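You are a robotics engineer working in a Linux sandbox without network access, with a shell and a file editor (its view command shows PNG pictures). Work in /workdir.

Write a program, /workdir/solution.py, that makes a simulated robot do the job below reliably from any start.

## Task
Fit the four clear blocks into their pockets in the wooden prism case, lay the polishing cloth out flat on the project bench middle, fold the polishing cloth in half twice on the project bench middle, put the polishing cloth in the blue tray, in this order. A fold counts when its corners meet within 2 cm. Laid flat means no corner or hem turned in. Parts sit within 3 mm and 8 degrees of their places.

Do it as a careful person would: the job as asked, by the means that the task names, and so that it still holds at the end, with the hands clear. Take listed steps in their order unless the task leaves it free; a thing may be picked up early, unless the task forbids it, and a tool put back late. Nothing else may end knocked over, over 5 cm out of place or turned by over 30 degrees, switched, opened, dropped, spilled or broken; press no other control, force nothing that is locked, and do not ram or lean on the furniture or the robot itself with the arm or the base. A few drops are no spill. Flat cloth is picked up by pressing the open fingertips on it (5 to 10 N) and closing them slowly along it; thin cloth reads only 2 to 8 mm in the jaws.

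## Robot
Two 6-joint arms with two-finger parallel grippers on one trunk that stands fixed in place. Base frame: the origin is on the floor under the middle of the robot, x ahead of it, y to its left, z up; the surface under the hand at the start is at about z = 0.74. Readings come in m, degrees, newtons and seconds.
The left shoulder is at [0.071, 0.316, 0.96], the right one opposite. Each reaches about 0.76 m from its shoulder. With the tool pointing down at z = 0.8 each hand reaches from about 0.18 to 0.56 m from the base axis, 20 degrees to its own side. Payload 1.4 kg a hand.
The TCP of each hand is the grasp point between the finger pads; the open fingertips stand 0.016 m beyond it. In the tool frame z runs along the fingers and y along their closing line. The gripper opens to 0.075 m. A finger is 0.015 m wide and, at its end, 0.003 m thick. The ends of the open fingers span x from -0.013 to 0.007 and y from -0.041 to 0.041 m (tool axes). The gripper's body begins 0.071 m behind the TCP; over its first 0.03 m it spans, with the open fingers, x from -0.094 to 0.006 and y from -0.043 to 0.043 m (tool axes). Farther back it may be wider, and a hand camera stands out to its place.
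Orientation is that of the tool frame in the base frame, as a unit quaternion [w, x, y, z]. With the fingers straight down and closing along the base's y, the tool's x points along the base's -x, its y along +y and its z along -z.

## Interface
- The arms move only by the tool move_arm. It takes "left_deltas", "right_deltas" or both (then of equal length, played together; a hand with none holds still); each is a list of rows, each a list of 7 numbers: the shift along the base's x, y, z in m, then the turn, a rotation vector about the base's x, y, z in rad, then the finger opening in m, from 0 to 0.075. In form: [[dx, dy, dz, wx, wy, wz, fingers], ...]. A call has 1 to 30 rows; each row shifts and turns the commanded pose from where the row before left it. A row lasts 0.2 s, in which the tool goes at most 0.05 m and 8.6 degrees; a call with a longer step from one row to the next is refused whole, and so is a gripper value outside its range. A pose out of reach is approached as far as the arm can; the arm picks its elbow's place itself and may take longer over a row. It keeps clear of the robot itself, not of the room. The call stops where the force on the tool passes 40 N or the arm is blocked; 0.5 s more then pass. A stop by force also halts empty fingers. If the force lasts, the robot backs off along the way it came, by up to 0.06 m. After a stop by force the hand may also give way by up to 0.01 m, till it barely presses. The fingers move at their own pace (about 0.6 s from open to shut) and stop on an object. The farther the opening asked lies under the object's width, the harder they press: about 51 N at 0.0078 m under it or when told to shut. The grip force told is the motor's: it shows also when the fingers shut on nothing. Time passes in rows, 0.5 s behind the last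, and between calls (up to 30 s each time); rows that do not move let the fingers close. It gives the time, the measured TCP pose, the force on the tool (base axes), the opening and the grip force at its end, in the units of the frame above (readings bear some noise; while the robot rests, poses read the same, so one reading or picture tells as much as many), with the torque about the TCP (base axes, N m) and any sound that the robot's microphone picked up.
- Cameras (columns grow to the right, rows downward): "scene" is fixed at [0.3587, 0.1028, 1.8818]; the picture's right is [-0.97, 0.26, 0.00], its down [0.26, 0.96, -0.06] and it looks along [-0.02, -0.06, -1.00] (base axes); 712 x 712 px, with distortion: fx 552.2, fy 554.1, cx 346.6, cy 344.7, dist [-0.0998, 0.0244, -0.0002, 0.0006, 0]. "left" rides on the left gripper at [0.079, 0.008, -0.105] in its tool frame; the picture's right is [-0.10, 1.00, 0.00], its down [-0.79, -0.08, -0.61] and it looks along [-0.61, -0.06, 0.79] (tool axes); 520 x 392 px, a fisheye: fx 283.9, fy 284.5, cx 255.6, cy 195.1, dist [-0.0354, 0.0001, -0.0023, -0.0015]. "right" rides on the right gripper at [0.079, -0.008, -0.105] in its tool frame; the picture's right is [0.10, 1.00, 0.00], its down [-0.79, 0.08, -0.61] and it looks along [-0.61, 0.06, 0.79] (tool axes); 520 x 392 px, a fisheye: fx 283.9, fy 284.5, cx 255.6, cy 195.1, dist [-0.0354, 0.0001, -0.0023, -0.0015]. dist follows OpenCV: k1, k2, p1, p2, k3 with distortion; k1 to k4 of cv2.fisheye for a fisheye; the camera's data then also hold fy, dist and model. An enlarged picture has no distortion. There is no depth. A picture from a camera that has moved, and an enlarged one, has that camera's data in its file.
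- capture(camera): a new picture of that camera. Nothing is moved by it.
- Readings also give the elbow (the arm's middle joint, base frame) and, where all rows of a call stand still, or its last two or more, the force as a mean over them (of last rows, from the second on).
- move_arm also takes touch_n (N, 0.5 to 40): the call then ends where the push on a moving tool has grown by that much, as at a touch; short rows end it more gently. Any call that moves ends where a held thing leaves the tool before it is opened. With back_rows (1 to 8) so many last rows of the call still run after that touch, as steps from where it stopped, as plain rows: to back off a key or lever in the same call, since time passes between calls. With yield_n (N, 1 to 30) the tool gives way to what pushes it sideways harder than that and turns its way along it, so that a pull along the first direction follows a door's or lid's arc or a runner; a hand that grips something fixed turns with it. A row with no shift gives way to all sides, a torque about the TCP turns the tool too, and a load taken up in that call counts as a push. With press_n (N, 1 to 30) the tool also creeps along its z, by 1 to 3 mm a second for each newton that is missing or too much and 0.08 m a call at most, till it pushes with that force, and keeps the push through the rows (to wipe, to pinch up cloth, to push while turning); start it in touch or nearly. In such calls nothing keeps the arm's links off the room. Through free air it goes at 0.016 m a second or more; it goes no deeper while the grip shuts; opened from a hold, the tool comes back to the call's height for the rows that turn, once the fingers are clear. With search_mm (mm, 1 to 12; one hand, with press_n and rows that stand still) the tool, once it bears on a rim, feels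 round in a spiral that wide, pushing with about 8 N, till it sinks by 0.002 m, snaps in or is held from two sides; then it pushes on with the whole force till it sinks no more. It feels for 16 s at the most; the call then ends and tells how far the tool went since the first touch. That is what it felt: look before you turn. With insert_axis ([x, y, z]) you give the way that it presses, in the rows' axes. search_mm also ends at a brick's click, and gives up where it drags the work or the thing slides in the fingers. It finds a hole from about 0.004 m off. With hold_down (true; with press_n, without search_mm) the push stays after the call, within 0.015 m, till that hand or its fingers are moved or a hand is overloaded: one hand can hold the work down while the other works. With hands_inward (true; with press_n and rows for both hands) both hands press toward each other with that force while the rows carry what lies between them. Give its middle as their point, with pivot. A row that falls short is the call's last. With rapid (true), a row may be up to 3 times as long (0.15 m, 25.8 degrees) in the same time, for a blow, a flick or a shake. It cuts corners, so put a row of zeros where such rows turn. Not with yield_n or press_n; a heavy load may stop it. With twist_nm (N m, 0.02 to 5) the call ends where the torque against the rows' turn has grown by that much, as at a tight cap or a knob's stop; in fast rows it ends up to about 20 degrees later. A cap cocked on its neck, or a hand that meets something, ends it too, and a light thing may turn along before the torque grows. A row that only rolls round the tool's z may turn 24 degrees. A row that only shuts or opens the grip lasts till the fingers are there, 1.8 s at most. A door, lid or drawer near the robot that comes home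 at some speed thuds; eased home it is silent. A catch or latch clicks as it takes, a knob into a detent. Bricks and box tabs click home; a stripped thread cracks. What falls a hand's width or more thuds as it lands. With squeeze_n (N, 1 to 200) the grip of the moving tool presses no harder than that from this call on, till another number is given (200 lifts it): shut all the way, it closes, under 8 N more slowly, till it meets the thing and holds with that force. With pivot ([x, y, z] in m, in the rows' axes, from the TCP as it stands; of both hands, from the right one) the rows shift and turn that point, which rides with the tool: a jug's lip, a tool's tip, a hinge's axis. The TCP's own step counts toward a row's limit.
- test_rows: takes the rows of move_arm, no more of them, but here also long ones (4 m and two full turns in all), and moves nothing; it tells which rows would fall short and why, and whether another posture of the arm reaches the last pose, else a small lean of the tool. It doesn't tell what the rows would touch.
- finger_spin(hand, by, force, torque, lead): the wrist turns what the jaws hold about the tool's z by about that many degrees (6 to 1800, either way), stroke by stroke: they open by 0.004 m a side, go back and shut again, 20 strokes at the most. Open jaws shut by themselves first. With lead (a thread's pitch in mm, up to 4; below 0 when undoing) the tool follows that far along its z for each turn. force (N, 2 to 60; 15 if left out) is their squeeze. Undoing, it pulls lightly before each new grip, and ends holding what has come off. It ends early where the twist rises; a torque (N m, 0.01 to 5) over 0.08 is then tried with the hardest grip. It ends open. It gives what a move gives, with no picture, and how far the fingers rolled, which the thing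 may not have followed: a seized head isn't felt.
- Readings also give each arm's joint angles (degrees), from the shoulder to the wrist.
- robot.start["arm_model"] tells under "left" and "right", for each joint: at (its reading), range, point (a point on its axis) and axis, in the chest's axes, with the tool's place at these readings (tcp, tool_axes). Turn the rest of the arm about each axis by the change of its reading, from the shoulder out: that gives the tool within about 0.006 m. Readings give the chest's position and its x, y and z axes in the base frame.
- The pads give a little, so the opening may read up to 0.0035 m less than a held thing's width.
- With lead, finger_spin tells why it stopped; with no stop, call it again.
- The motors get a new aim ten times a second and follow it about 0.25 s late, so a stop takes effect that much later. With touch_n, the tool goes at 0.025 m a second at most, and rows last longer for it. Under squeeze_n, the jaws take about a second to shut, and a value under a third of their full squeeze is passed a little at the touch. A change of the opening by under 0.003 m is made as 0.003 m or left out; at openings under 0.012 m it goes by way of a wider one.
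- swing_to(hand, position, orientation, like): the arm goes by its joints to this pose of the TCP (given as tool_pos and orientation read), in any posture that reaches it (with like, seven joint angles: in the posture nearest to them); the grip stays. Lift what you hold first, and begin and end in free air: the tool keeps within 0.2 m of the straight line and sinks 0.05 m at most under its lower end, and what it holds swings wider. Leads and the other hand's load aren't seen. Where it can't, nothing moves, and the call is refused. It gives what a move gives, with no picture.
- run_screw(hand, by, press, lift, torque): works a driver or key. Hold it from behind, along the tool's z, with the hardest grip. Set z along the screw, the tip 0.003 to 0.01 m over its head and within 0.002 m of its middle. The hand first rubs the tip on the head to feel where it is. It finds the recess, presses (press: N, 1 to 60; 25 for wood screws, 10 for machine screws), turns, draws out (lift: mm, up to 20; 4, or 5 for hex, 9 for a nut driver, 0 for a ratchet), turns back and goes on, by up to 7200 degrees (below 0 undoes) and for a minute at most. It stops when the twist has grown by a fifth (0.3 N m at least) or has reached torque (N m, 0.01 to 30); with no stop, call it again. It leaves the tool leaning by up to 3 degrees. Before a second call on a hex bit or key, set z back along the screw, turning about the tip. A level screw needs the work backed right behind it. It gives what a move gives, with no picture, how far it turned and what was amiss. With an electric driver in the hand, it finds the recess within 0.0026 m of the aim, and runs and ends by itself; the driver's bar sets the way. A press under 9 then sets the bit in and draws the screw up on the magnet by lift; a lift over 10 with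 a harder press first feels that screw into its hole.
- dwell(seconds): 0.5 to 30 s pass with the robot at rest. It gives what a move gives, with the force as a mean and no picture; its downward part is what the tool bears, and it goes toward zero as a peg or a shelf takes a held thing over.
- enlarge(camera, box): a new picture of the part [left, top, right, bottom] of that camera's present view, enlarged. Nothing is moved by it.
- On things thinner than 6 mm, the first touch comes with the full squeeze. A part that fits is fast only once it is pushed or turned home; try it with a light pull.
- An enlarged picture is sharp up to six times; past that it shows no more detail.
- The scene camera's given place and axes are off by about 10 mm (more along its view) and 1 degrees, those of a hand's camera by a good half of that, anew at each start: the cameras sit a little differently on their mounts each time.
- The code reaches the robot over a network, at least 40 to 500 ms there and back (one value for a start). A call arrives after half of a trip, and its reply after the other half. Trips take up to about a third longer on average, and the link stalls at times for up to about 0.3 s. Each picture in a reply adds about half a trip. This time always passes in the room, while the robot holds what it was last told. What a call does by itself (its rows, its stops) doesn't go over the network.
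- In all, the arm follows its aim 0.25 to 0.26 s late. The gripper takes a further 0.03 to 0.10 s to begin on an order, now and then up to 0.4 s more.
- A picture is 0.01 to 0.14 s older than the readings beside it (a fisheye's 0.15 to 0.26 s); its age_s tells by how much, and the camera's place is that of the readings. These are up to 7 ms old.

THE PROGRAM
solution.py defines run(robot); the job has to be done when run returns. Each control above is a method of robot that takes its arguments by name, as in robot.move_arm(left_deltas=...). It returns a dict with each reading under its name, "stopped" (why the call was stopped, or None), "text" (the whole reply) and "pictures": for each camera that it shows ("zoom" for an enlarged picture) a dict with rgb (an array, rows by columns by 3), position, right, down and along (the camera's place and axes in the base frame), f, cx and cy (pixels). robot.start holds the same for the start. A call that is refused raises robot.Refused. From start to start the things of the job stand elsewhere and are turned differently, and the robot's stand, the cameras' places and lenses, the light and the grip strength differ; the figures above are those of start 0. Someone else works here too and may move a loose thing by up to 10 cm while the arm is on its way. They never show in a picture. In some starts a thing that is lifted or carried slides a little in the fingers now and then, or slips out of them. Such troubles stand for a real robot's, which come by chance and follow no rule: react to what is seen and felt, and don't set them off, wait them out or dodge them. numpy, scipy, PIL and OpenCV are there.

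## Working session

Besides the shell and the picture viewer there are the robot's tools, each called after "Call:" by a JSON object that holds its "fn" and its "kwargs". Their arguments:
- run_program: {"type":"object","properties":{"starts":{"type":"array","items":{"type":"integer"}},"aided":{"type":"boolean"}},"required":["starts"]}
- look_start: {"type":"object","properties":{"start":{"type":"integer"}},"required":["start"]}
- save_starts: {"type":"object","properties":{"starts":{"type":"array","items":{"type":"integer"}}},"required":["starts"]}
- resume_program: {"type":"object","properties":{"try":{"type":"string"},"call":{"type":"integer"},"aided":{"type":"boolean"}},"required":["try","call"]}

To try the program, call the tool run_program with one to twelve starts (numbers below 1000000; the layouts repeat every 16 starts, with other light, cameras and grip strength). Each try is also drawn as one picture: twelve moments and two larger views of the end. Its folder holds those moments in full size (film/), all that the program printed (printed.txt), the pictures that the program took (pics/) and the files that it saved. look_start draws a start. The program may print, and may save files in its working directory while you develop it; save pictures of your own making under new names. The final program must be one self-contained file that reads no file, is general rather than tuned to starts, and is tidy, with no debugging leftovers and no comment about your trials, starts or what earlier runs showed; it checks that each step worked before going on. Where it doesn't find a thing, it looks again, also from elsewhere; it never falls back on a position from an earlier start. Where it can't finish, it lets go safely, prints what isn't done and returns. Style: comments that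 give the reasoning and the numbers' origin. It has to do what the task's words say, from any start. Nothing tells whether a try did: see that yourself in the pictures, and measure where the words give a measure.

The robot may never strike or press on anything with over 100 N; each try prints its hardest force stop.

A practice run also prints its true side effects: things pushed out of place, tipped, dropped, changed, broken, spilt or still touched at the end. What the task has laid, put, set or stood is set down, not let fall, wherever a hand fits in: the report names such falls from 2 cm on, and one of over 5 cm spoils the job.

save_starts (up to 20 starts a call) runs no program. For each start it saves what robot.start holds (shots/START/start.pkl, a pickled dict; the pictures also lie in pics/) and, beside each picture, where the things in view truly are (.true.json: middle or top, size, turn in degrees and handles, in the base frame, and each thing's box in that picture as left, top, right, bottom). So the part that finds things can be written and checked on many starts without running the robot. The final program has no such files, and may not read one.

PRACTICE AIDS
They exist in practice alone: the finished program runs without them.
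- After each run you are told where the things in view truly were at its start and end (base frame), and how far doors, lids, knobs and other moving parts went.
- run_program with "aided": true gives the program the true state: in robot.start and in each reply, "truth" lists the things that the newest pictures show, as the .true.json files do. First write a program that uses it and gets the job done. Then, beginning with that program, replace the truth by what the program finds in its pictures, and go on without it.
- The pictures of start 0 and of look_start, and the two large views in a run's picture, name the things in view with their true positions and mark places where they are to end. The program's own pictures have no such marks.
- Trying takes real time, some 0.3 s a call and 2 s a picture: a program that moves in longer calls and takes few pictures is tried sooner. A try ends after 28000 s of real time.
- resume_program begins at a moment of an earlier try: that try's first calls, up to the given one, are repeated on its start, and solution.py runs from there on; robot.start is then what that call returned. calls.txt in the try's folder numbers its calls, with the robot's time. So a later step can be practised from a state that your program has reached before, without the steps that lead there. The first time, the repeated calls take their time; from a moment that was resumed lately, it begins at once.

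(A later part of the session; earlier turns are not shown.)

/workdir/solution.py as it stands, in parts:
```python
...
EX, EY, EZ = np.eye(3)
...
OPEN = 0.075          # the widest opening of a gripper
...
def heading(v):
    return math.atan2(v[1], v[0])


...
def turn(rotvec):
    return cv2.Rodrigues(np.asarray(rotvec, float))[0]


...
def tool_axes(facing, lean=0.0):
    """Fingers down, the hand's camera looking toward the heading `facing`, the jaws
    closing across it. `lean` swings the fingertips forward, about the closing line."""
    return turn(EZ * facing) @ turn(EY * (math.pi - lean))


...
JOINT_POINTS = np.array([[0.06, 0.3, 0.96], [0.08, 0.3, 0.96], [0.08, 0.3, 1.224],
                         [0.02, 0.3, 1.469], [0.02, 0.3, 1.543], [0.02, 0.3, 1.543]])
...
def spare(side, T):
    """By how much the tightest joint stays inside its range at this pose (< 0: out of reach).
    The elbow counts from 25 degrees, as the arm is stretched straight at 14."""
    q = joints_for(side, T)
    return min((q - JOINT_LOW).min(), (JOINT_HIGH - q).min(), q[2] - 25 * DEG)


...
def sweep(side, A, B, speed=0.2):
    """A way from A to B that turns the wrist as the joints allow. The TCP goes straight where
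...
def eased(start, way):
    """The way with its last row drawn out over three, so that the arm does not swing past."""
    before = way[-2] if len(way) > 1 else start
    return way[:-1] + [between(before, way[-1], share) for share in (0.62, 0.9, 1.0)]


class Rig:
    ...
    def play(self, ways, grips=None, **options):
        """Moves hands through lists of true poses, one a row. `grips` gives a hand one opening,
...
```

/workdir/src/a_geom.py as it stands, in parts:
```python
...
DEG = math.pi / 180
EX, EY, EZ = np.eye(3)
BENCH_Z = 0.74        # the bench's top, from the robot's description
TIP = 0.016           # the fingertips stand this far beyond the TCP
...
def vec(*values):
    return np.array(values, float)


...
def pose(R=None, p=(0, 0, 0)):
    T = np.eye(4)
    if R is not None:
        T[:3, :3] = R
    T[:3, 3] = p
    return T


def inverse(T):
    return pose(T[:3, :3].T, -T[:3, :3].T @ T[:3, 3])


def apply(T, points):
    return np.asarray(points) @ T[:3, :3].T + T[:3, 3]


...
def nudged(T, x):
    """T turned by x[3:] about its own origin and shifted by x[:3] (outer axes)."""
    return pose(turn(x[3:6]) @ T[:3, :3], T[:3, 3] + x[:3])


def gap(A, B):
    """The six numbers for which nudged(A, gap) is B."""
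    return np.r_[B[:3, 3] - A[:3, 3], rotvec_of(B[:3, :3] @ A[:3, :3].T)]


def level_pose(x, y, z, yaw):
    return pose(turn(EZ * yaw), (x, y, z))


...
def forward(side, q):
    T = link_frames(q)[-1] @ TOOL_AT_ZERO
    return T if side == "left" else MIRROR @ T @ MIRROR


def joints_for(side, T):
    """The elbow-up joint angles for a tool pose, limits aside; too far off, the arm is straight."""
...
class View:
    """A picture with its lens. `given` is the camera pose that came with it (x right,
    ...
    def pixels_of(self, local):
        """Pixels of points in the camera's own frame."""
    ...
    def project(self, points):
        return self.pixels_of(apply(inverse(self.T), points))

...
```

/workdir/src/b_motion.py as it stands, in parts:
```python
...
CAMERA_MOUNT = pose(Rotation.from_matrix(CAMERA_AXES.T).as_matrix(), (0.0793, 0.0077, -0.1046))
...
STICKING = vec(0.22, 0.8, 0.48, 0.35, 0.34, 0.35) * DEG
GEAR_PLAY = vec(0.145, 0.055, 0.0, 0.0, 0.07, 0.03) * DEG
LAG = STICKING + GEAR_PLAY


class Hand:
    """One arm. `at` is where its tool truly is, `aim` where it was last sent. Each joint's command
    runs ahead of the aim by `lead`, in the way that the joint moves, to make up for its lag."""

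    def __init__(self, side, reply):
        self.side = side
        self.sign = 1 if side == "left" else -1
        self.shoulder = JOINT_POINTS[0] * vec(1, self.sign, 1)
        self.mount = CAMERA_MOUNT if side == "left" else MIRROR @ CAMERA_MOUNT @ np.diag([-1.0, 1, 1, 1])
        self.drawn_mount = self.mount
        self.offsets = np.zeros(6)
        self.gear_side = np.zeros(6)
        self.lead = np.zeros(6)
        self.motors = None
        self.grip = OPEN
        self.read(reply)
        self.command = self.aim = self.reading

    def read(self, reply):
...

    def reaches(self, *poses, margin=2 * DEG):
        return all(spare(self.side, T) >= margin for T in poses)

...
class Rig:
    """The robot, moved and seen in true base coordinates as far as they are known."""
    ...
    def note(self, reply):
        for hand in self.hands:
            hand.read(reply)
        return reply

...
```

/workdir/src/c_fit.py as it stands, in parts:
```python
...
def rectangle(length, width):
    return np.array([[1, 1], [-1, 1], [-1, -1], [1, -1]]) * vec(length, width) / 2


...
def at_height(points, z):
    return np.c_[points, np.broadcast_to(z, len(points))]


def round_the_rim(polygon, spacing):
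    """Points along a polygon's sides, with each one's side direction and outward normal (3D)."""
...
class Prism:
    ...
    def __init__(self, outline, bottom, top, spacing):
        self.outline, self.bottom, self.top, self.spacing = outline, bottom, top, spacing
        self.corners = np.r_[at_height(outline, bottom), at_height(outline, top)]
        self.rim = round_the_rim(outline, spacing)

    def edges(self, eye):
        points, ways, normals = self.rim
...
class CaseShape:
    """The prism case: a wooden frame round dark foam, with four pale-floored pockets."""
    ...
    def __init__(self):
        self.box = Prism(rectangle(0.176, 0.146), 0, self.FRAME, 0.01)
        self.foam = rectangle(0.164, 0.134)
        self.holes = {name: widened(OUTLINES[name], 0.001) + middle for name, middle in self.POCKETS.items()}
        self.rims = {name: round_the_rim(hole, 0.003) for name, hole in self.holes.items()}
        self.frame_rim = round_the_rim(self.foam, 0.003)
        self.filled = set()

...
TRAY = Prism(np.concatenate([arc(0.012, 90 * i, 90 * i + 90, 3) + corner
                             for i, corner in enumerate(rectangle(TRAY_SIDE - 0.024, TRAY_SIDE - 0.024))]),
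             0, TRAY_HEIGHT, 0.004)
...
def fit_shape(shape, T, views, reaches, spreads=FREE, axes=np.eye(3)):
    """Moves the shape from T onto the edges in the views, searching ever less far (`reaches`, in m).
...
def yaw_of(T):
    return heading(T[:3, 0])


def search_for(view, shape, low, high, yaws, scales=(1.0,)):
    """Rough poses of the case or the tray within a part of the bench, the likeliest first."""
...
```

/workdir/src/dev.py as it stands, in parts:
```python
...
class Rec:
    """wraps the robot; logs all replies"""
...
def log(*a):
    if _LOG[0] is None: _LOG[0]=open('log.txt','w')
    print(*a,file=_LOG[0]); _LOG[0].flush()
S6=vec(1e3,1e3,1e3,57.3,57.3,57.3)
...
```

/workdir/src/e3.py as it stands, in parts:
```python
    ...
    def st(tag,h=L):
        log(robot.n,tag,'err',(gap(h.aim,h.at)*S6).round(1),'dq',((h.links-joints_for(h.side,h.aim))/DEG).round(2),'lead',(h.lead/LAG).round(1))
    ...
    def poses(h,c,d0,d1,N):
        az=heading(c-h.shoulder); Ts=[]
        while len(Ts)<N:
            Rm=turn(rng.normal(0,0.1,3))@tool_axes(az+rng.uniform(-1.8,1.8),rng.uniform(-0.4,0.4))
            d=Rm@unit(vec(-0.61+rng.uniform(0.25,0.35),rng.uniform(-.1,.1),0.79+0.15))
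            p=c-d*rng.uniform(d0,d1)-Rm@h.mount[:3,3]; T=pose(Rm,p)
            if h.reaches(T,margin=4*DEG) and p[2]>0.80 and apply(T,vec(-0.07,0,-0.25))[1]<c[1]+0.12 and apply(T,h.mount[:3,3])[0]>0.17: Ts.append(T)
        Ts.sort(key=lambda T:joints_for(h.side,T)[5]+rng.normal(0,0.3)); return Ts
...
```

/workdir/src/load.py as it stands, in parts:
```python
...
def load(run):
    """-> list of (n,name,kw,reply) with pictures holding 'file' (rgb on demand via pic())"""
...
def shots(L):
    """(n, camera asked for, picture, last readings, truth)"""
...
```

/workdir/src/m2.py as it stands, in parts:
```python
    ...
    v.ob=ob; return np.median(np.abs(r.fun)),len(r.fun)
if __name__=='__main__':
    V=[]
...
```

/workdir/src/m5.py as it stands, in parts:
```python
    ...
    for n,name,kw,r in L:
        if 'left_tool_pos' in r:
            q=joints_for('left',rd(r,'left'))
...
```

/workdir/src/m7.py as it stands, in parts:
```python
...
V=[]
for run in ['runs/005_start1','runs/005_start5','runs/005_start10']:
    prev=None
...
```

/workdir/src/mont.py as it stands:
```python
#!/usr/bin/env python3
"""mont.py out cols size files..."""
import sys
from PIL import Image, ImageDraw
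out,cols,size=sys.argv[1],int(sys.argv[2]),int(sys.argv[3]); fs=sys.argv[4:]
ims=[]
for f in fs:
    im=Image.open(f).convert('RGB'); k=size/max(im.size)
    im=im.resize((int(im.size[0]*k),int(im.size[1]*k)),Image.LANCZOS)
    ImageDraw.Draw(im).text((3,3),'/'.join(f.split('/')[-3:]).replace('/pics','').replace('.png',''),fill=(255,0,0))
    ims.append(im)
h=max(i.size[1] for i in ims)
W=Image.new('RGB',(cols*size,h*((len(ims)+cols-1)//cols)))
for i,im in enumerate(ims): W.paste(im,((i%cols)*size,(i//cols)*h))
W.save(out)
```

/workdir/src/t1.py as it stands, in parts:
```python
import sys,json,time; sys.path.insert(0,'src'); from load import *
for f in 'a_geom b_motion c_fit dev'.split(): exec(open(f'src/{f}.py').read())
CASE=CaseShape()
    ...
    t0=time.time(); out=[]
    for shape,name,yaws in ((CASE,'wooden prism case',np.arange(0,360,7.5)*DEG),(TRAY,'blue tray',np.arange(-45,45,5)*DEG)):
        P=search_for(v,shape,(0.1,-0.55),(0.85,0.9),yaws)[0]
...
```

View /workdir/start0/pics/000_scene.png

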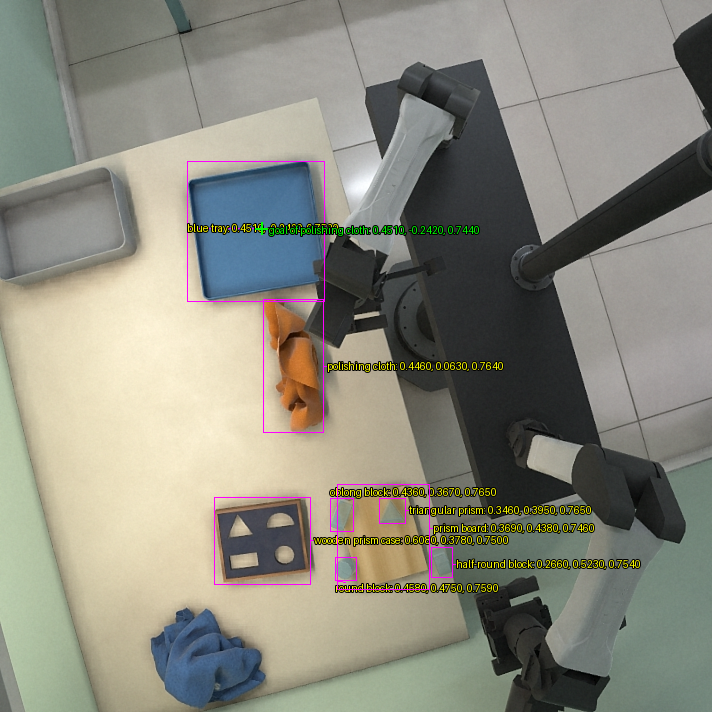

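```bash
cd /workdir; ls runs/005_start1 runs/005_start1/pics runs/004_start2 runs/004_start2/pics; ls v | head -80; cat runs/005_start1/calls.txt | head -60
```

```text
runs/004_start2:
calls.txt
film
film.png
log.pkl
log.txt
pics
printed.txt
solution.py

runs/004_start2/pics:
000_left.json
000_left.png
000_right.json
000_right.png
000_scene.json
000_scene.png
002_zoom.json
002_zoom.png
015_left.json
015_left.png
018_left.json
018_left.png
021_left.json
021_left.png
023_zoom.json
023_zoom.png
024_right.json
024_right.png
027_zoom.json
027_zoom.png
028_right.json
028_right.png
030_zoom.json
030_zoom.png
031_right.json
031_right.png
034_zoom.json
034_zoom.png
035_right.json
035_right.png
036_left.json
036_left.png
040_zoom.json
040_zoom.png
041_right.json
041_right.png
045_zoom.json
045_zoom.png

runs/005_start1:
calls.txt
film
film.png
log.pkl
log.txt
pics
printed.txt
solution.py

runs/005_start1/pics:
000_left.json
000_left.png
000_right.json
000_right.png
000_scene.json
000_scene.png
002_zoom.json
002_zoom.png
003_zoom.json
003_zoom.png
006_right.json
006_right.png
008_right.json
008_right.png
010_right.json
010_right.png
013_right.json
013_right.png
015_right.json
015_right.png
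018_right.json
018_right.png
020_right.json
020_right.png
023_right.json
023_right.png
025_right.json
025_right.png
028_right.json
028_right.png
030_right.json
030_right.png
032_right.json
032_right.png
038_left.json
038_left.png
039_zoom.json
039_zoom.png
045_left.json
045_left.png
046_zoom.json
046_zoom.png
052_left.json
052_left.png
053_zoom.json
053_zoom.png
059_left.json
059_left.png
060_zoom.json
060_zoom.png
066_left.json
066_left.png
067_zoom.json
067_zoom.png
073_left.json
073_left.png
074_zoom.json
074_zoom.png
080_left.json
080_left.png
081_zoom.json
081_zoom.png
087_left.json
087_left.png
088_zoom.json
088_zoom.png
G.npy
a.png
cal.pkl
m0.png
m1.png
m2.png
m3.png
1 3.5 s move_arm
2 3.8 s enlarge
3 4.2 s enlarge
4 10.5 s move_arm
5 10.8 s capture
6 12.7 s move_arm
7 13.0 s capture
8 14.7 s move_arm
9 15.0 s capture
10 18.5 s move_arm
11 18.8 s capture
12 20.5 s move_arm
13 20.8 s capture
14 23.6 s move_arm
15 23.8 s capture
16 26.9 s move_arm
17 27.3 s capture
18 30.0 s move_arm
19 30.3 s capture
20 33.5 s move_arm
21 33.8 s capture
22 36.1 s move_arm
23 36.4 s capture
24 38.4 s move_arm
25 38.7 s capture
26 40.8 s move_arm
27 41.1 s capture
28 44.6 s move_arm
29 45.8 s move_arm
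30 47.0 s move_arm
31 48.3 s move_arm
32 48.5 s capture
33 49.0 s enlarge
34 51.3 s move_arm
35 52.5 s move_arm
36 53.7 s move_arm
37 54.9 s move_arm
38 55.2 s capture
39 55.7 s enlarge
40 57.6 s move_arm
41 58.8 s move_arm
42 60.0 s move_arm
43 61.2 s move_arm
44 61.5 s capture
45 61.9 s enlarge
46 65.3 s move_arm
47 66.4 s move_arm
48 67.8 s move_arm
49 69.0 s move_arm
50 69.3 s capture
51 69.8 s enlarge
52 71.7 s move_arm
53 72.9 s move_arm
54 74.0 s move_arm
55 75.2 s move_arm
56 75.5 s capture
57 76.0 s enlarge
58 77.9 s move_arm
59 79.1 s move_arm
60 80.3 s move_arm
```

```bash
cd /workdir; python3 src/mont.py v/a.png 3 520 runs/005_start1/pics/038_left.png runs/005_start1/pics/039_zoom.png runs/005_start1/pics/010_right.png runs/004_start2/pics/015_left.png runs/004_start2/pics/021_left.png runs/005_start10/pics/003_zoom.png
```

```text
(no output)
```

View /workdir/v/a.png

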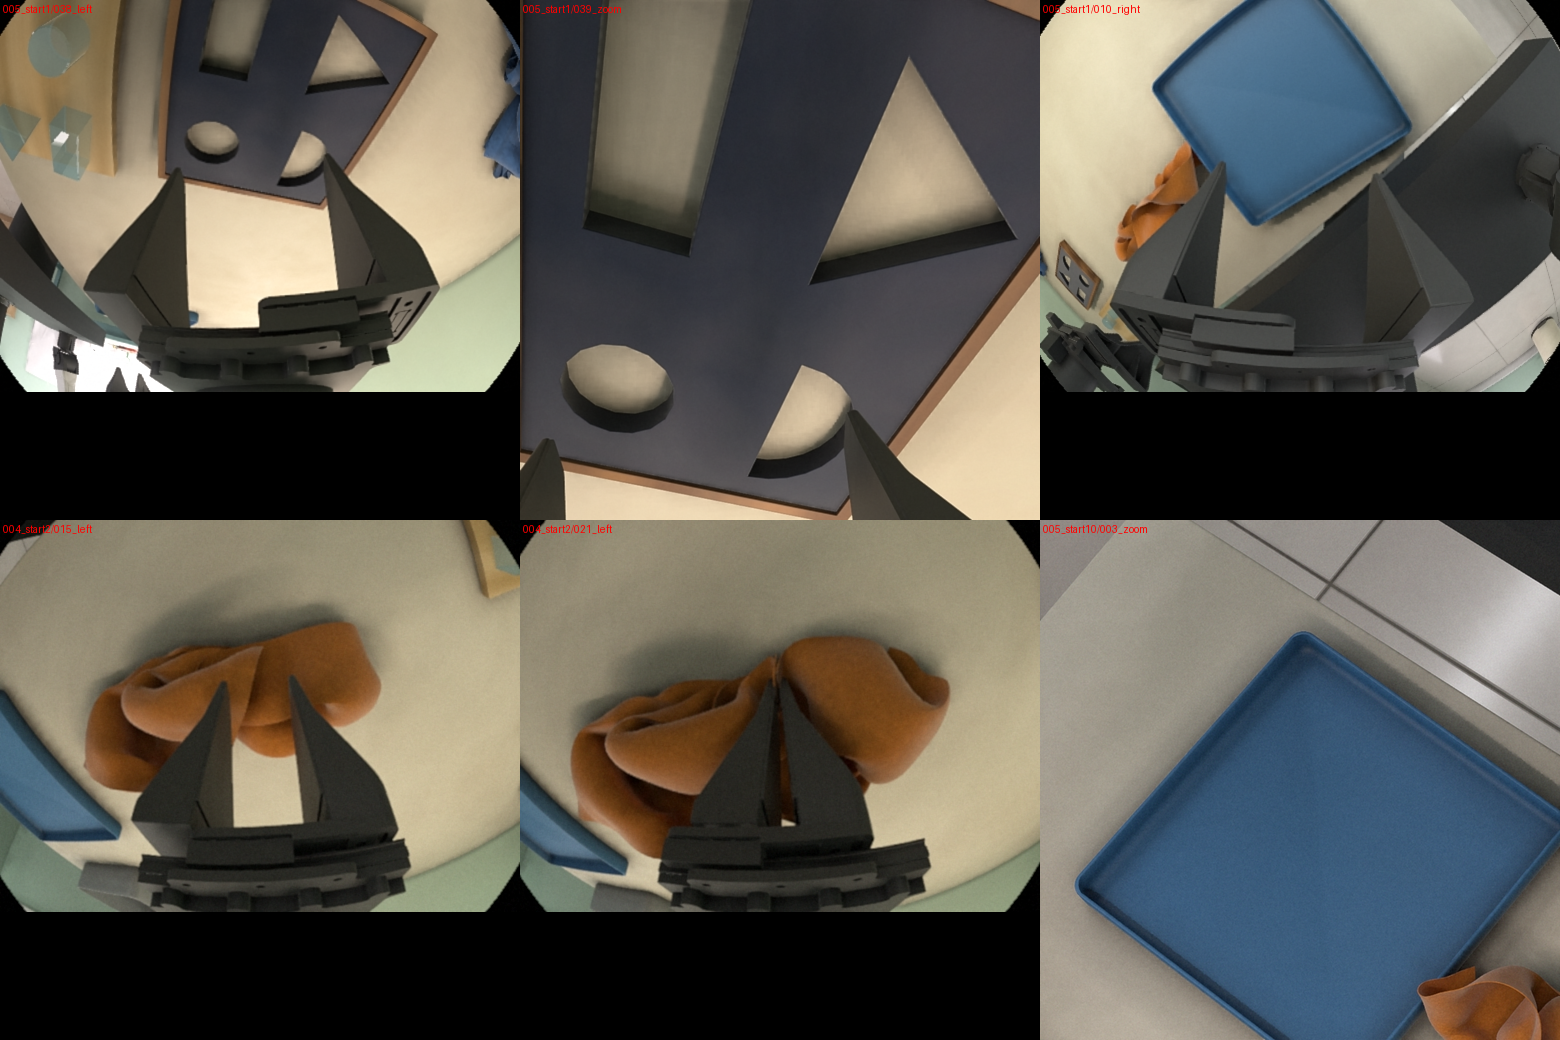

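```bash
cd /workdir; cat > src/t2.py <<'EOF'
import sys,json,time; sys.path.insert(0,'src'); from load import *
for f in 'a_geom b_motion c_fit dev'.split(): exec(open(f'src/{f}.py').read())
S=[s for s in shots(load('runs/004_start2')) if s[1]=='left'][:3]
S+= [s for s in shots(load('runs/005_start1')) if s[1]=='left'][:1]
S+= [s for s in shots(load('runs/005_start10')) if s[1]=='left'][:1]
S+= [s for s in shots(load('runs/005_start5')) if s[1]=='left'][:1]
F=np.array([[0.006,0,0.016],[0.006,0.003,0.016],[-0.001,0,0.016],[-0.001,0.003,0.016],
  [0.006,0.022,-0.035],[0.006,0,-0.056],[0.006,0.024,-0.056],[-0.055,0,-0.056],[-0.055,0.015,-0.056]])
ims=[]
for n,c,p,r,tr in S:
    v=View(pic(p)); o=r['left_opening']; im=cv2.resize((255*(v.rgb/255.)**0.6).astype(np.uint8),None,fx=2,fy=2,interpolation=cv2.INTER_CUBIC)
    for s in (1,-1):
        P=(F+vec(0,o/2,0))*vec(1,s,1); u=v.pixels_of(apply(inverse(CAMERA_MOUNT),P))*2+.5
        for k,a in enumerate(u): cv2.circle(im,tuple(a.astype(int)),2,(255,0,0),-1); cv2.putText(im,str(k),tuple(a.astype(int)+3),0,.4,(255,255,0))
    ims.append(im[280:784,120:920]); print(o)
Image.fromarray(np.vstack([np.hstack([ims[0],ims[2]]),np.hstack([ims[3],ims[4]])])).save('v/a.png')
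EOF
python3 src/t2.py
```

```text
0.0299
0.0299
0.0022
0.075
0.0751
0.075
```

View /workdir/v/a.png

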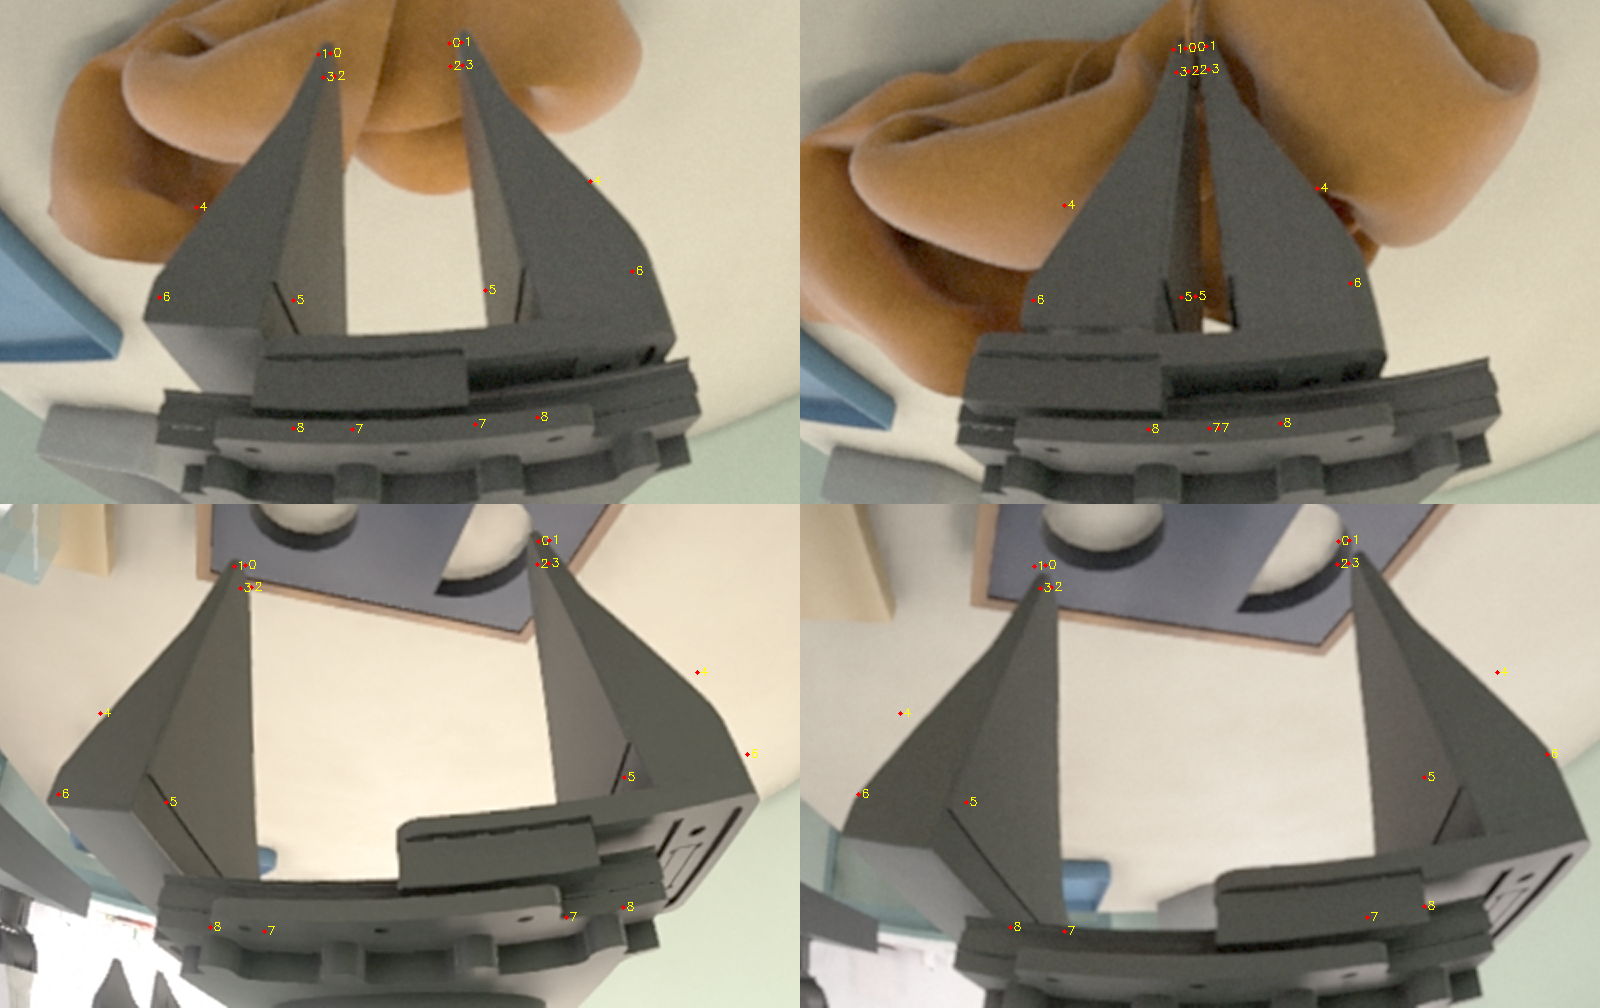

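```bash
cd /workdir; python3 - <<'EOF'
import re
s=open('src/b_motion.py').read()
s=s.replace('''LAG = STICKING + GEAR_PLAY

''','''LAG = STICKING + GEAR_PLAY
# A finger's corners (tool axes, y from its inner face): a wedge, measured in the hand's pictures.
FINGER = np.array([[0.006, 0, TIP], [0.006, 0.003, TIP], [-0.001, 0, TIP], [-0.001, 0.003, TIP],
                   [0.006, 0, -0.06], [0.006, 0.028, -0.06], [-0.055, 0, -0.06], [-0.055, 0.02, -0.06]])


def fingers_at(opening):
    return [(FINGER + EY * opening / 2) * vec(1, side, 1) for side in (1, -1)]

''')
s=s.replace('''        self.drawn_mount = self.mount
''','''        self.drawn_mount = self.mount
        self.lens = View(reply["pictures"][side])
''')
s=s.replace('''    def reaches(self, *poses''','''    def own_view(self, picture):
        """A picture just taken by this hand's camera, with the fingers and their rail masked."""
        view = View(picture)
        view.T, view.links = self.at @ self.mount, self.links
        view.blind = np.zeros(view.rgb.shape[:2], np.uint8)
        rail = np.array([[x, y, -0.056] for x in (0.006, -0.03) for y in np.linspace(-0.065, 0.065, 7)])
        for part in fingers_at(self.opening) + [np.r_[rail, rail - 0.05 * EZ]]:
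            padded = (part[:, None] + 0.0012 * np.r_[np.eye(3), -np.eye(3)]).reshape(-1, 3)
            pixels = np.clip(view.project(apply(self.at, padded)), -2e4, 2e4)
            cv2.fillConvexPoly(view.blind, cv2.convexHull(np.round(pixels).astype(np.int32)), 1)
        view.blind[ndimage.binary_dilation(view.rgb.max(2) == 0, iterations=3)] = 1      # the lens's black corners
        return view

    def reaches(self, *poses''')
s+='''
    def look(self, hand=None, points=None):
        """A new picture by a hand's camera, or by the scene camera; enlarged round any points given."""
        camera, lens = (hand.side, hand.lens) if hand else ("scene", self.scene)
        if points is None:
            picture = self.robot.capture(camera=camera)["pictures"][camera]
        else:
            pixels = lens.pixels_of(apply(inverse(hand.at @ hand.mount if hand else lens.T), points))
            low, high = pixels.min(0), pixels.max(0)
            half = np.clip((high - low).max() / 2, lens.size[0] / 14, lens.size[1] / 2 - 1)
            middle = np.clip((low + high) / 2, half, lens.size - 1 - half)
            box = [int(round(v)) for v in np.r_[middle - half, middle + half]]
            picture = self.robot.enlarge(camera=camera, box=box)["pictures"]["zoom"]
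        if hand:
            return hand.own_view(picture)
        view = View(picture)
        view.T = self.scene.T
        return view
'''
open('src/b_motion.py','w').write(s)
EOF
cat > src/d_calib.py <<'EOF'


# ---------------------------------------------------------------------------
# Calibration. The joints' zeros and the cameras' mounts are off anew at each start; the hands
# look at the case and the tray from all round, and what explains all pictures is taken as true.
# ---------------------------------------------------------------------------

# The camera sees freely from the tool's z axis to the fingertips; this is the middle of that field.
FREE_SIGHT = vec(-math.sin(20 * DEG), 0, math.cos(20 * DEG))


def viewpoint(hand, target, distance, axes):
    """The tool pose with these axes whose camera has the target in its free field."""
    return pose(axes, target - axes @ (FREE_SIGHT * distance + hand.mount[:3, 3]))


def ball(middle, radius):
    return middle[:3] + radius * np.r_[np.eye(3), -np.eye(3)]


def spread_out(hand, poses, count):
    """Those of the poses that differ most in the joints, in an order that is quick to go through."""
    joints = np.array([joints_for(hand.side, T) for T in poses]) * vec(1, 1, 1, 1, 1.5, 0.6)
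    chosen = [np.linalg.norm(joints - np.median(joints, 0), axis=1).argmin()]
    while len(chosen) < min(count, len(poses)):
        chosen.append(np.linalg.norm(joints[:, None] - joints[chosen], axis=2).min(1).argmax())
    return [poses[i] for i in sorted(chosen, key=lambda i: joints[i, 5])]


def sight(view, shape, T, doubt):
    """Finds the case or the tray in a view, within `doubt` (m) of T. Gives its pose and the share
    of its edges that were found; the share is 0 where it isn't there."""
    reach = shape.radius + doubt
    yaws = yaw_of(T) + np.arange(-9, 9.1, 3) * DEG
    fits = [fit_shape(shape, rough, [view], (0.008, 0.005, 0.003, 0.0015), vec(0.03, 0.03, 0.02, 0.06, 0.06, 0.2))
            for rough in search_for(view, shape, T[:2, 3] - reach, T[:2, 3] + reach, yaws, (0.95, 1, 1.05))[:2]]
    return max(fits, key=lambda fit: fit[1], default=(T, 0.0))


def calibrate(rig, things, sightings):
    """`things` maps shapes to their poses on the bench. A sighting is (hand or None, view, shape,
    the shape's pose in that camera). Sets the arms' offsets, the mounts, the scene camera and the
    things' poses; gives what is left of each sighting's error, in m."""
    shapes = list(things)
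    # How far each unknown is expected to be off, from the robot's description.
    arm = np.r_[vec(0.4, 1.5, 1.5, 1.5, 1.5, 1.5) * DEG, [0.004] * 3, [0.5 * DEG] * 3]
    spreads = np.r_[arm, arm, 0.01, 0.01, 0.02, [DEG] * 3, [0.1, 0.1, 0.2] * len(shapes)]

    def unpack(x):
        x = x * spreads
        arms = {hand: (x[12 * i:12 * i + 6], nudged(hand.drawn_mount, x[12 * i + 6:12 * i + 12]))
                for i, hand in enumerate(rig.hands)}
        places = {shape: level_pose(*(things[shape][:2, 3] + step[:2]), BENCH_Z, yaw_of(things[shape]) + step[2])
                  for shape, step in zip(shapes, x[30:].reshape(-1, 3))}
        return arms, nudged(rig.scene.given, x[24:30]), places

    def misses(x):
        """For each sighting, how far the shape's corners lie across the camera's rays to them."""
        arms, scene, places = unpack(x)
        result = []
        for hand, view, shape, seen in sightings:
            camera = forward(hand.side, view.links + arms[hand][0]) @ arms[hand][1] if hand else scene
            corners = at_height(rectangle(shape.radius, shape.radius), 0.02)
            rays = apply(seen, corners)
            result.append(np.cross(apply(inverse(camera) @ places[shape], corners), rays)
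                          / np.linalg.norm(rays, axis=1, keepdims=True))
        return np.array(result)

    x, trust = np.zeros(len(spreads)), np.ones(len(sightings))
    for _ in range(4):      # the gears' play leaves about 0.4 mm; sightings far beyond that lose their say
        x = least_squares(lambda x: np.r_[x, (misses(x) * trust[:, None, None]).ravel() / 0.0004], x).x
        errors = np.linalg.norm(misses(x), axis=2).mean(1)
        trust = 1 / (1 + (errors / max(0.001, 2 * np.median(errors))) ** 2)
    arms, rig.scene.T, places = unpack(x)
    for hand, (offsets, mount) in arms.items():
        hand.aim = forward(hand.side, joints_for(hand.side, hand.aim) + offsets - hand.offsets)
        hand.offsets, hand.mount = offsets, mount
    things.update(places)
    return errors
EOF
python3 - <<'EOF'
s=open('/workdir/src/c_fit.py').read()
s=s.replace('''        self.rim = round_the_rim(outline, spacing)
''','''        self.rim = round_the_rim(outline, spacing)
        self.radius = np.linalg.norm(outline, axis=1).max()
''')
s=s.replace('''        self.foam = rectangle(0.164, 0.134)
''','''        self.radius = self.box.radius
        self.foam = rectangle(0.164, 0.134)
''')
open('/workdir/src/c_fit.py','w').write(s)
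EOF
cat > src/t3.py <<'EOF'
import sys,json,time; sys.path.insert(0,'src'); from load import *
for f in 'a_geom b_motion c_fit d_calib dev'.split(): exec(open(f'src/{f}.py').read())
CASE=CaseShape()
class Fake: pass
def replay(run):
    L=load(run); rb=Fake(); st=dict(L[0][3]); st['pictures']={c:pic(p) for c,p in st['pictures'].items()}; rb.start=st
    rig=Rig(rb); out=[]; truth={t['name']:t for t in st.get('truth',[])}
    for n,name,kw,r in L[1:]:
        if 'left_tool_pos' in r: rig.note(r)
        truth.update({t['name']:t for t in r.get('truth',[])})
        if name in('capture','enlarge'):
            p=pic(list(r['pictures'].values())[0]); h={'left':rig.left,'right':rig.right}.get(kw['camera'])
            out.append((n,h,h.own_view(p) if h else View(p)))
    return rig,out,truth
def tpose(t): return level_pose(*t['centre'][:2],BENCH_Z,t['yaw']*DEG)
if __name__=='__main__':
  for run in sys.argv[1:]:
    rig,V,tr=replay(run); things={CASE:tpose(tr['wooden prism case']),TRAY:tpose(tr['blue tray'])}; true=dict(things); S=[]
    for i,(n,h,v) in enumerate(V):
        shape=(CASE,TRAY)[i] if h is None else CASE if h is rig.left else TRAY
        if h and not v.model: continue
        t0=time.time(); T,q=sight(v,shape,things[shape],0.06); print(n,h and h.side,round(q,2),(gap(things[shape],T)*S6).round(1),round(time.time()-t0,1))
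        if q>0.4: S.append((h,v,shape,inverse(v.T)@T))
    t0=time.time(); e=calibrate(rig,things,S); print((e*1e3).round(2),time.time()-t0)
    for h in rig.hands: print(h.offsets/DEG,gap(h.drawn_mount,h.mount)*S6)
    print(gap(rig.scene.given,rig.scene.T)*S6)
    for s in things: print(gap(true[s],things[s])*S6)
EOF
python3 src/t3.py runs/005_start1 runs/005_start10
```

```text
2 None 0.82 [-11.1  -2.1  18.8  -0.3   0.6   0.3] 0.2
3 None 0.7 [-7.  -4.5 18.  -0.1  0.4  0.8] 0.2
5 right 0.96 [ 1.5  8.7  0.5 -0.5 -0.4  2.6] 0.2
7 right 0.97 [ 1.5  4.6  1.6  0.4 -0.4  2.8] 0.2
9 right 0.96 [ 1.6  9.4  1.7  0.1 -0.2  2.6] 0.2
11 right 0.93 [ 1.5  7.1  0.  -0.7 -0.7  2.7] 0.2
13 right 0.86 [ 2.   8.2  2.3  0.3 -0.5  2.6] 0.2
15 right 0.95 [-1.   6.8 -0.9 -0.4 -0.6  2.5] 0.2
17 right 0.99 [ 1.9  7.8  1.9 -0.  -0.8  2.5] 0.1
19 right 0.95 [ 0.6  8.2 -0.5 -0.2 -0.5  2.6] 0.2
21 right 0.99 [3.8 9.  0.5 1.  0.1 2.7] 0.1
23 right 0.95 [-0.9  3.5 -2.   0.6 -0.9  2.8] 0.1
25 right 0.99 [ 1.5  7.9 -0.   1.  -0.2  2.8] 0.2
27 right 0.99 [4.5 8.6 1.  0.8 0.1 2.6] 0.1
32 left 0.93 [-6.9  4.8 -2.4  1.3  0.9  2. ] 0.1
38 left 0.96 [-6.   5.6 -0.7  1.6 -0.7  2.3] 0.1
44 left 0.99 [-3.8  4.6 -1.   1.4 -0.7  2.4] 0.1
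50 left 0.96 [-0.4  2.  -2.   0.5 -0.3  2.5] 0.2
56 left 0.95 [-0.1  2.8 -2.4  0.2 -0.3  2.5] 0.2
62 left 0.92 [-0.6  1.  -2.4  0.1  0.5  2.1] 0.2
68 left 0.93 [ 4.3  5.3 -3.8  1.  -0.4  2.6] 0.2
74 left 0.95 [ 4.6  9.1 -2.5  1.6 -1.3  2.3] 0.2
[0.19 0.19 0.73 1.94 0.71 0.49 1.01 1.3  0.78 0.77 0.91 2.83 0.84 1.06 0.59 0.43 0.7  0.22 0.24 0.16 0.37 0.55] 9.628466129302979
[-0.7415 -0.1676  1.0175  0.1704 -0.8108 -2.8953] [ 0.2259  2.3645 -5.2235 -0.2322 -0.3692  0.2426]
[-0.3323 -0.582   1.4238 -0.0745 -0.7403  1.5433] [ 1.112  -0.5329 -2.6385  0.2701 -0.4423  0.1872]
[ -2.143    7.7716 -19.5682  -0.0105  -0.1877  -0.2342]
[-7.5979  5.3423  0.      0.      0.     -0.0176]
[-5.9405  4.4403  0.      0.      0.      0.5777]
2 None 0.79 [33.2 40.7 -0.9  4.8  2.4 -0.3] 0.2
3 None 0.88 [ 34.1  34.7 -29.    2.4  -1.5   0.1] 0.3
5 right 0.97 [-3.2 -8.3 -6.2 -1.7  1.8  1.3] 0.2
7 right 1.0 [-4.4 -6.8 -6.8 -1.4  2.   1.5] 0.2
9 right 0.87 [-7.1 -0.9 -8.  -0.7  2.5  1.7] 0.2
11 right 0.94 [-3.7 -2.6 -9.5 -1.5  2.2  1.3] 0.2
13 right 0.98 [-7.6 -3.4 -3.4 -0.5  3.   1.6] 0.2
15 right 0.92 [ -2.3  -2.5 -13.7  -1.4   2.4   1. ] 0.2
17 right 0.97 [-11.3  -2.3  -3.9  -0.4   3.2   1.5] 0.2
19 right 0.89 [ -6.1 -10.2  -6.2  -1.7   2.3   1.3] 0.2
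21 right 0.9 [ -5.7  -7.7 -10.7  -1.5   2.6   1.3] 0.2
23 right 0.96 [-11.8   0.4  -5.8  -0.1   2.8   1.6] 0.2
25 right 0.98 [-10.2  -2.1  -5.1  -0.3   2.6   1.6] 0.2
27 right 0.99 [-7.6 -3.4 -4.5 -1.1  2.8  1.3] 0.2
32 left 0.92 [ 1.4  1.9  3.4  0.2  0.4 -0.9] 0.2
38 left 0.95 [ 2.5  0.4  6.7  0.5  0.5 -1.3] 0.2
44 left 0.86 [-1.9  3.6  3.1  0.9  0.9 -0.7] 0.2
50 left 0.95 [-2.7  3.6  5.1  1.   1.2 -0.8] 0.2
56 left 0.93 [-2.   3.1  3.2  0.8  1.  -0.7] 0.2
62 left 0.77 [-4.7  3.2  2.3  1.3  1.5 -0.5] 0.2
68 left 0.95 [-3.4  3.   5.   1.1  1.2 -0.7] 0.2
74 left 0.95 [-5.8 -0.2  2.8  0.7  1.7 -0.7] 0.2
[0.23 0.43 0.76 0.84 0.39 0.94 0.67 1.22 1.41 0.23 1.19 0.27 0.33 0.66 0.23 0.29 0.15 0.19 0.7  0.29 0.76 0.32] 8.243765830993652
[-0.6652 -0.2194  0.3786 -1.1981 -0.4628  0.4531] [-0.1983 -0.46    4.7746  0.696  -0.1293 -0.0353]
[-0.5524 -0.5832  0.7091 -2.3439 -0.3224  0.4267] [ 2.9314  0.5656 -3.9503 -0.0868 -0.5771  0.0223]
[ 1.2259 17.8724  2.197  -2.0395  1.269   0.4678]
[2.5925 5.319  0.     0.     0.     0.0796]
[ 7.6612 -0.4992  0.      0.      0.      0.527 ]
```

```bash
cd /workdir; cat > src/e_room.py <<'EOF'


# ---------------------------------------------------------------------------
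# Keeping clear of the room
# ---------------------------------------------------------------------------

def box_points(low, high, counts):
    grid = np.meshgrid(*[np.linspace(a, b, n) for a, b, n in zip(low, high, counts)])
    return np.stack(grid, -1).reshape(-1, 3)


# The hand behind its fingers (tool axes): the jaws' rail and body, the wrist, and the camera.
HAND_BODY = np.r_[box_points((-0.05, -0.055, -0.075), (0.008, 0.055, -0.06), (3, 5, 2)),
                  box_points((-0.094, -0.043, -0.21), (0.006, 0.043, -0.071), (4, 3, 4)),
                  box_points((0.06, -0.028, -0.13), (0.1, 0.028, -0.092), (2, 3, 2))]


def finger_points(opening):
    """Points along the fingers' edges, closest together toward the tips."""
    shares = vec(0, 0.06, 0.13, 0.22, 0.33, 0.48, 0.7, 1)[:, None, None]
    return np.concatenate([(finger[:4] + (finger[4:] - finger[:4]) * shares).reshape(-1, 3)
                           for finger in fingers_at(opening)])


class Room:
    """The bench, the wall at its left end, and what stands on the bench, as prisms by name."""

    def __init__(self, front, left):
        self.front, self.left = front, left
        self.things = {}

    def clearance(self, points, ignore=()):
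        """How far the nearest of the points stays from all that."""
        least = min(points[:, 2].min() - BENCH_Z, self.left - 0.02 - points[:, 1].max())
        for name, (prism, T) in self.things.items():
            if name not in ignore:
                least = min(least, prism.distance(apply(inverse(T), points)).min())
        return least

    def in_free_air(self, hand, T):
        """Whether the whole hand is a hand's width over the bench, and off the wall."""
        points = apply(T, np.r_[HAND_BODY, *fingers_at(OPEN)])
        return points[:, 2].min() > BENCH_Z + 0.095 and points[:, 1].max() < self.left - 0.04


def resting_pose(hand):
    """Close to the trunk and to the right, where the arm hides nothing on the bench."""
    return pose(tool_axes(-75 * DEG), (0.13, hand.shoulder[1] - 0.23, 0.98))


def free_way(room, hand, A, B):
    """A way through free air from A to B: direct if that is clear, else by way of a high pose
    in front of the shoulder."""
    for stops in ([B], [pose(tool_axes(-20 * DEG), hand.shoulder + vec(0.28, -0.08, 0)), B]):
        way = []
        for T in stops:
            way += sweep(hand.side, way[-1] if way else A, T)
        lowest = min(apply(T, HAND_BODY)[:, 2].min() for T in (A, B))
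        farthest = max(apply(T, HAND_BODY)[:, 1].max() for T in (A, B))
        points = np.concatenate([apply(T, HAND_BODY) for T in way])
        if (points[:, 2].min() > min(lowest - 0.01, BENCH_Z + 0.095)
                and points[:, 1].max() < max(farthest + 0.003, room.left - 0.04)):
            break
    return eased(A, way)


def viewpoints_round(room, hand, target, distances):
    """Tool poses in free air from which the hand's camera sees the target."""
    poses = []
    for facing in heading(target - hand.shoulder) + np.arange(-100, 101, 25) * DEG:
        for lean in vec(-35, -15, 5, 25) * DEG:
            for roll in vec(-15, 0, 15) * DEG:
                for distance in distances:
                    T = viewpoint(hand, target, distance, tool_axes(facing, lean) @ turn(EX * roll))
                    if hand.reaches(T, margin=5 * DEG) and room.in_free_air(hand, T) \
                            and apply(T, HAND_BODY)[:, 0].min() > 0.16:
                        poses.append(T)
    return poses
EOF
cat > src/e4.py <<'EOF'
def run(robot):
    robot=Rec(robot); rig=Rig(robot); L,R=rig.hands; tr=robot.truth
    rig.play({h:sweep(h.side,h.aim,resting_pose(h)) for h in rig.hands})
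    log('parked',[gap(h.aim,h.at)*S6 for h in rig.hands])
    rig.look()
    z=tr['polishing cloth']['own_corners'][0]; room=Room(z[0]+0.055-0.24,z[1]-0.072+0.6)
    case=vec(*tr['wooden prism case']['centre']); tray=vec(*tr['blue tray']['centre'])
    names=['triangular prism','half-round block','oblong block','round block']
    B=np.array([tr[n]['centre'] for n in names])
    rig.look(None,ball(case,0.14)); rig.look(None,ball(tray,0.21)); rig.look(None,np.concatenate([ball(b,0.05) for b in B]))
    def go(h,T):
        s=rig.play({h:free_way(room,h,h.aim,T)})
        log(robot.n,h.side,s,(gap(h.aim,h.at)*S6).round(1))
    for h,plan in ((R,((tray,(0.3,0.38),6),(case,(0.3,0.4,0.5),3))),(L,((tray,(0.32,0.42),3),(case,(0.24,0.3),7)))):
        for target,ds,n in plan:
            P=viewpoints_round(room,h,target,ds); log(len(P))
            if not P: continue
            for T in spread_out(h,P,n):
                go(h,T); robot.note('target',what='case' if target is case else 'tray'); rig.look(h)
        if h is R: go(R,resting_pose(R))
    for n,b in zip(names,B):
        P=viewpoints_round(room,L,b,(0.24,))
        log(n,len(P))
        if not P: continue
        for T in spread_out(L,P,2):
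            go(L,T); robot.note('target',what=n); rig.look(L,ball(b,0.055))
    go(L,resting_pose(L)); rig.look()
    log(_tm.time()-robot.t0)
EOF
cat > build.sh <<'EOF'
#!/bin/bash
# build.sh eN : library + dev + experiment
cd /workdir; cat src/[a-z]_*.py src/dev.py src/$1.py > solution.py; python3 -m py_compile solution.py && python3 -m pyflakes solution.py 2>/dev/null | head
EOF
chmod +x build.sh; ./build.sh e4; python3 --version; python3 - <<'EOF'
import sys; sys.path.insert(0,'src')
exec(open('/workdir/solution.py').read())
for s in ('left','right'):
    class H: pass
    h=H(); h.shoulder=JOINT_POINTS[0]*vec(1,1 if s=='left' else -1,1); T=resting_pose(h); print(joints_for(s,T)/DEG,spare(s,T)/DEG)
EOF
```

```text
Python 3.13.15
[ 73.3706   2.644  101.8934  75.4626  90.      -1.6294] 12.537416373276216
[-73.3706   2.644  101.8934  75.4626  90.       1.6294] 12.537416373276216
```

```bash
cd /workdir; sed -i 's/np.r_\[HAND_BODY, \*fingers_at(OPEN)\]/np.concatenate([HAND_BODY] + fingers_at(OPEN))/' src/e_room.py; ./build.sh e4
```

```text
(no output)
```

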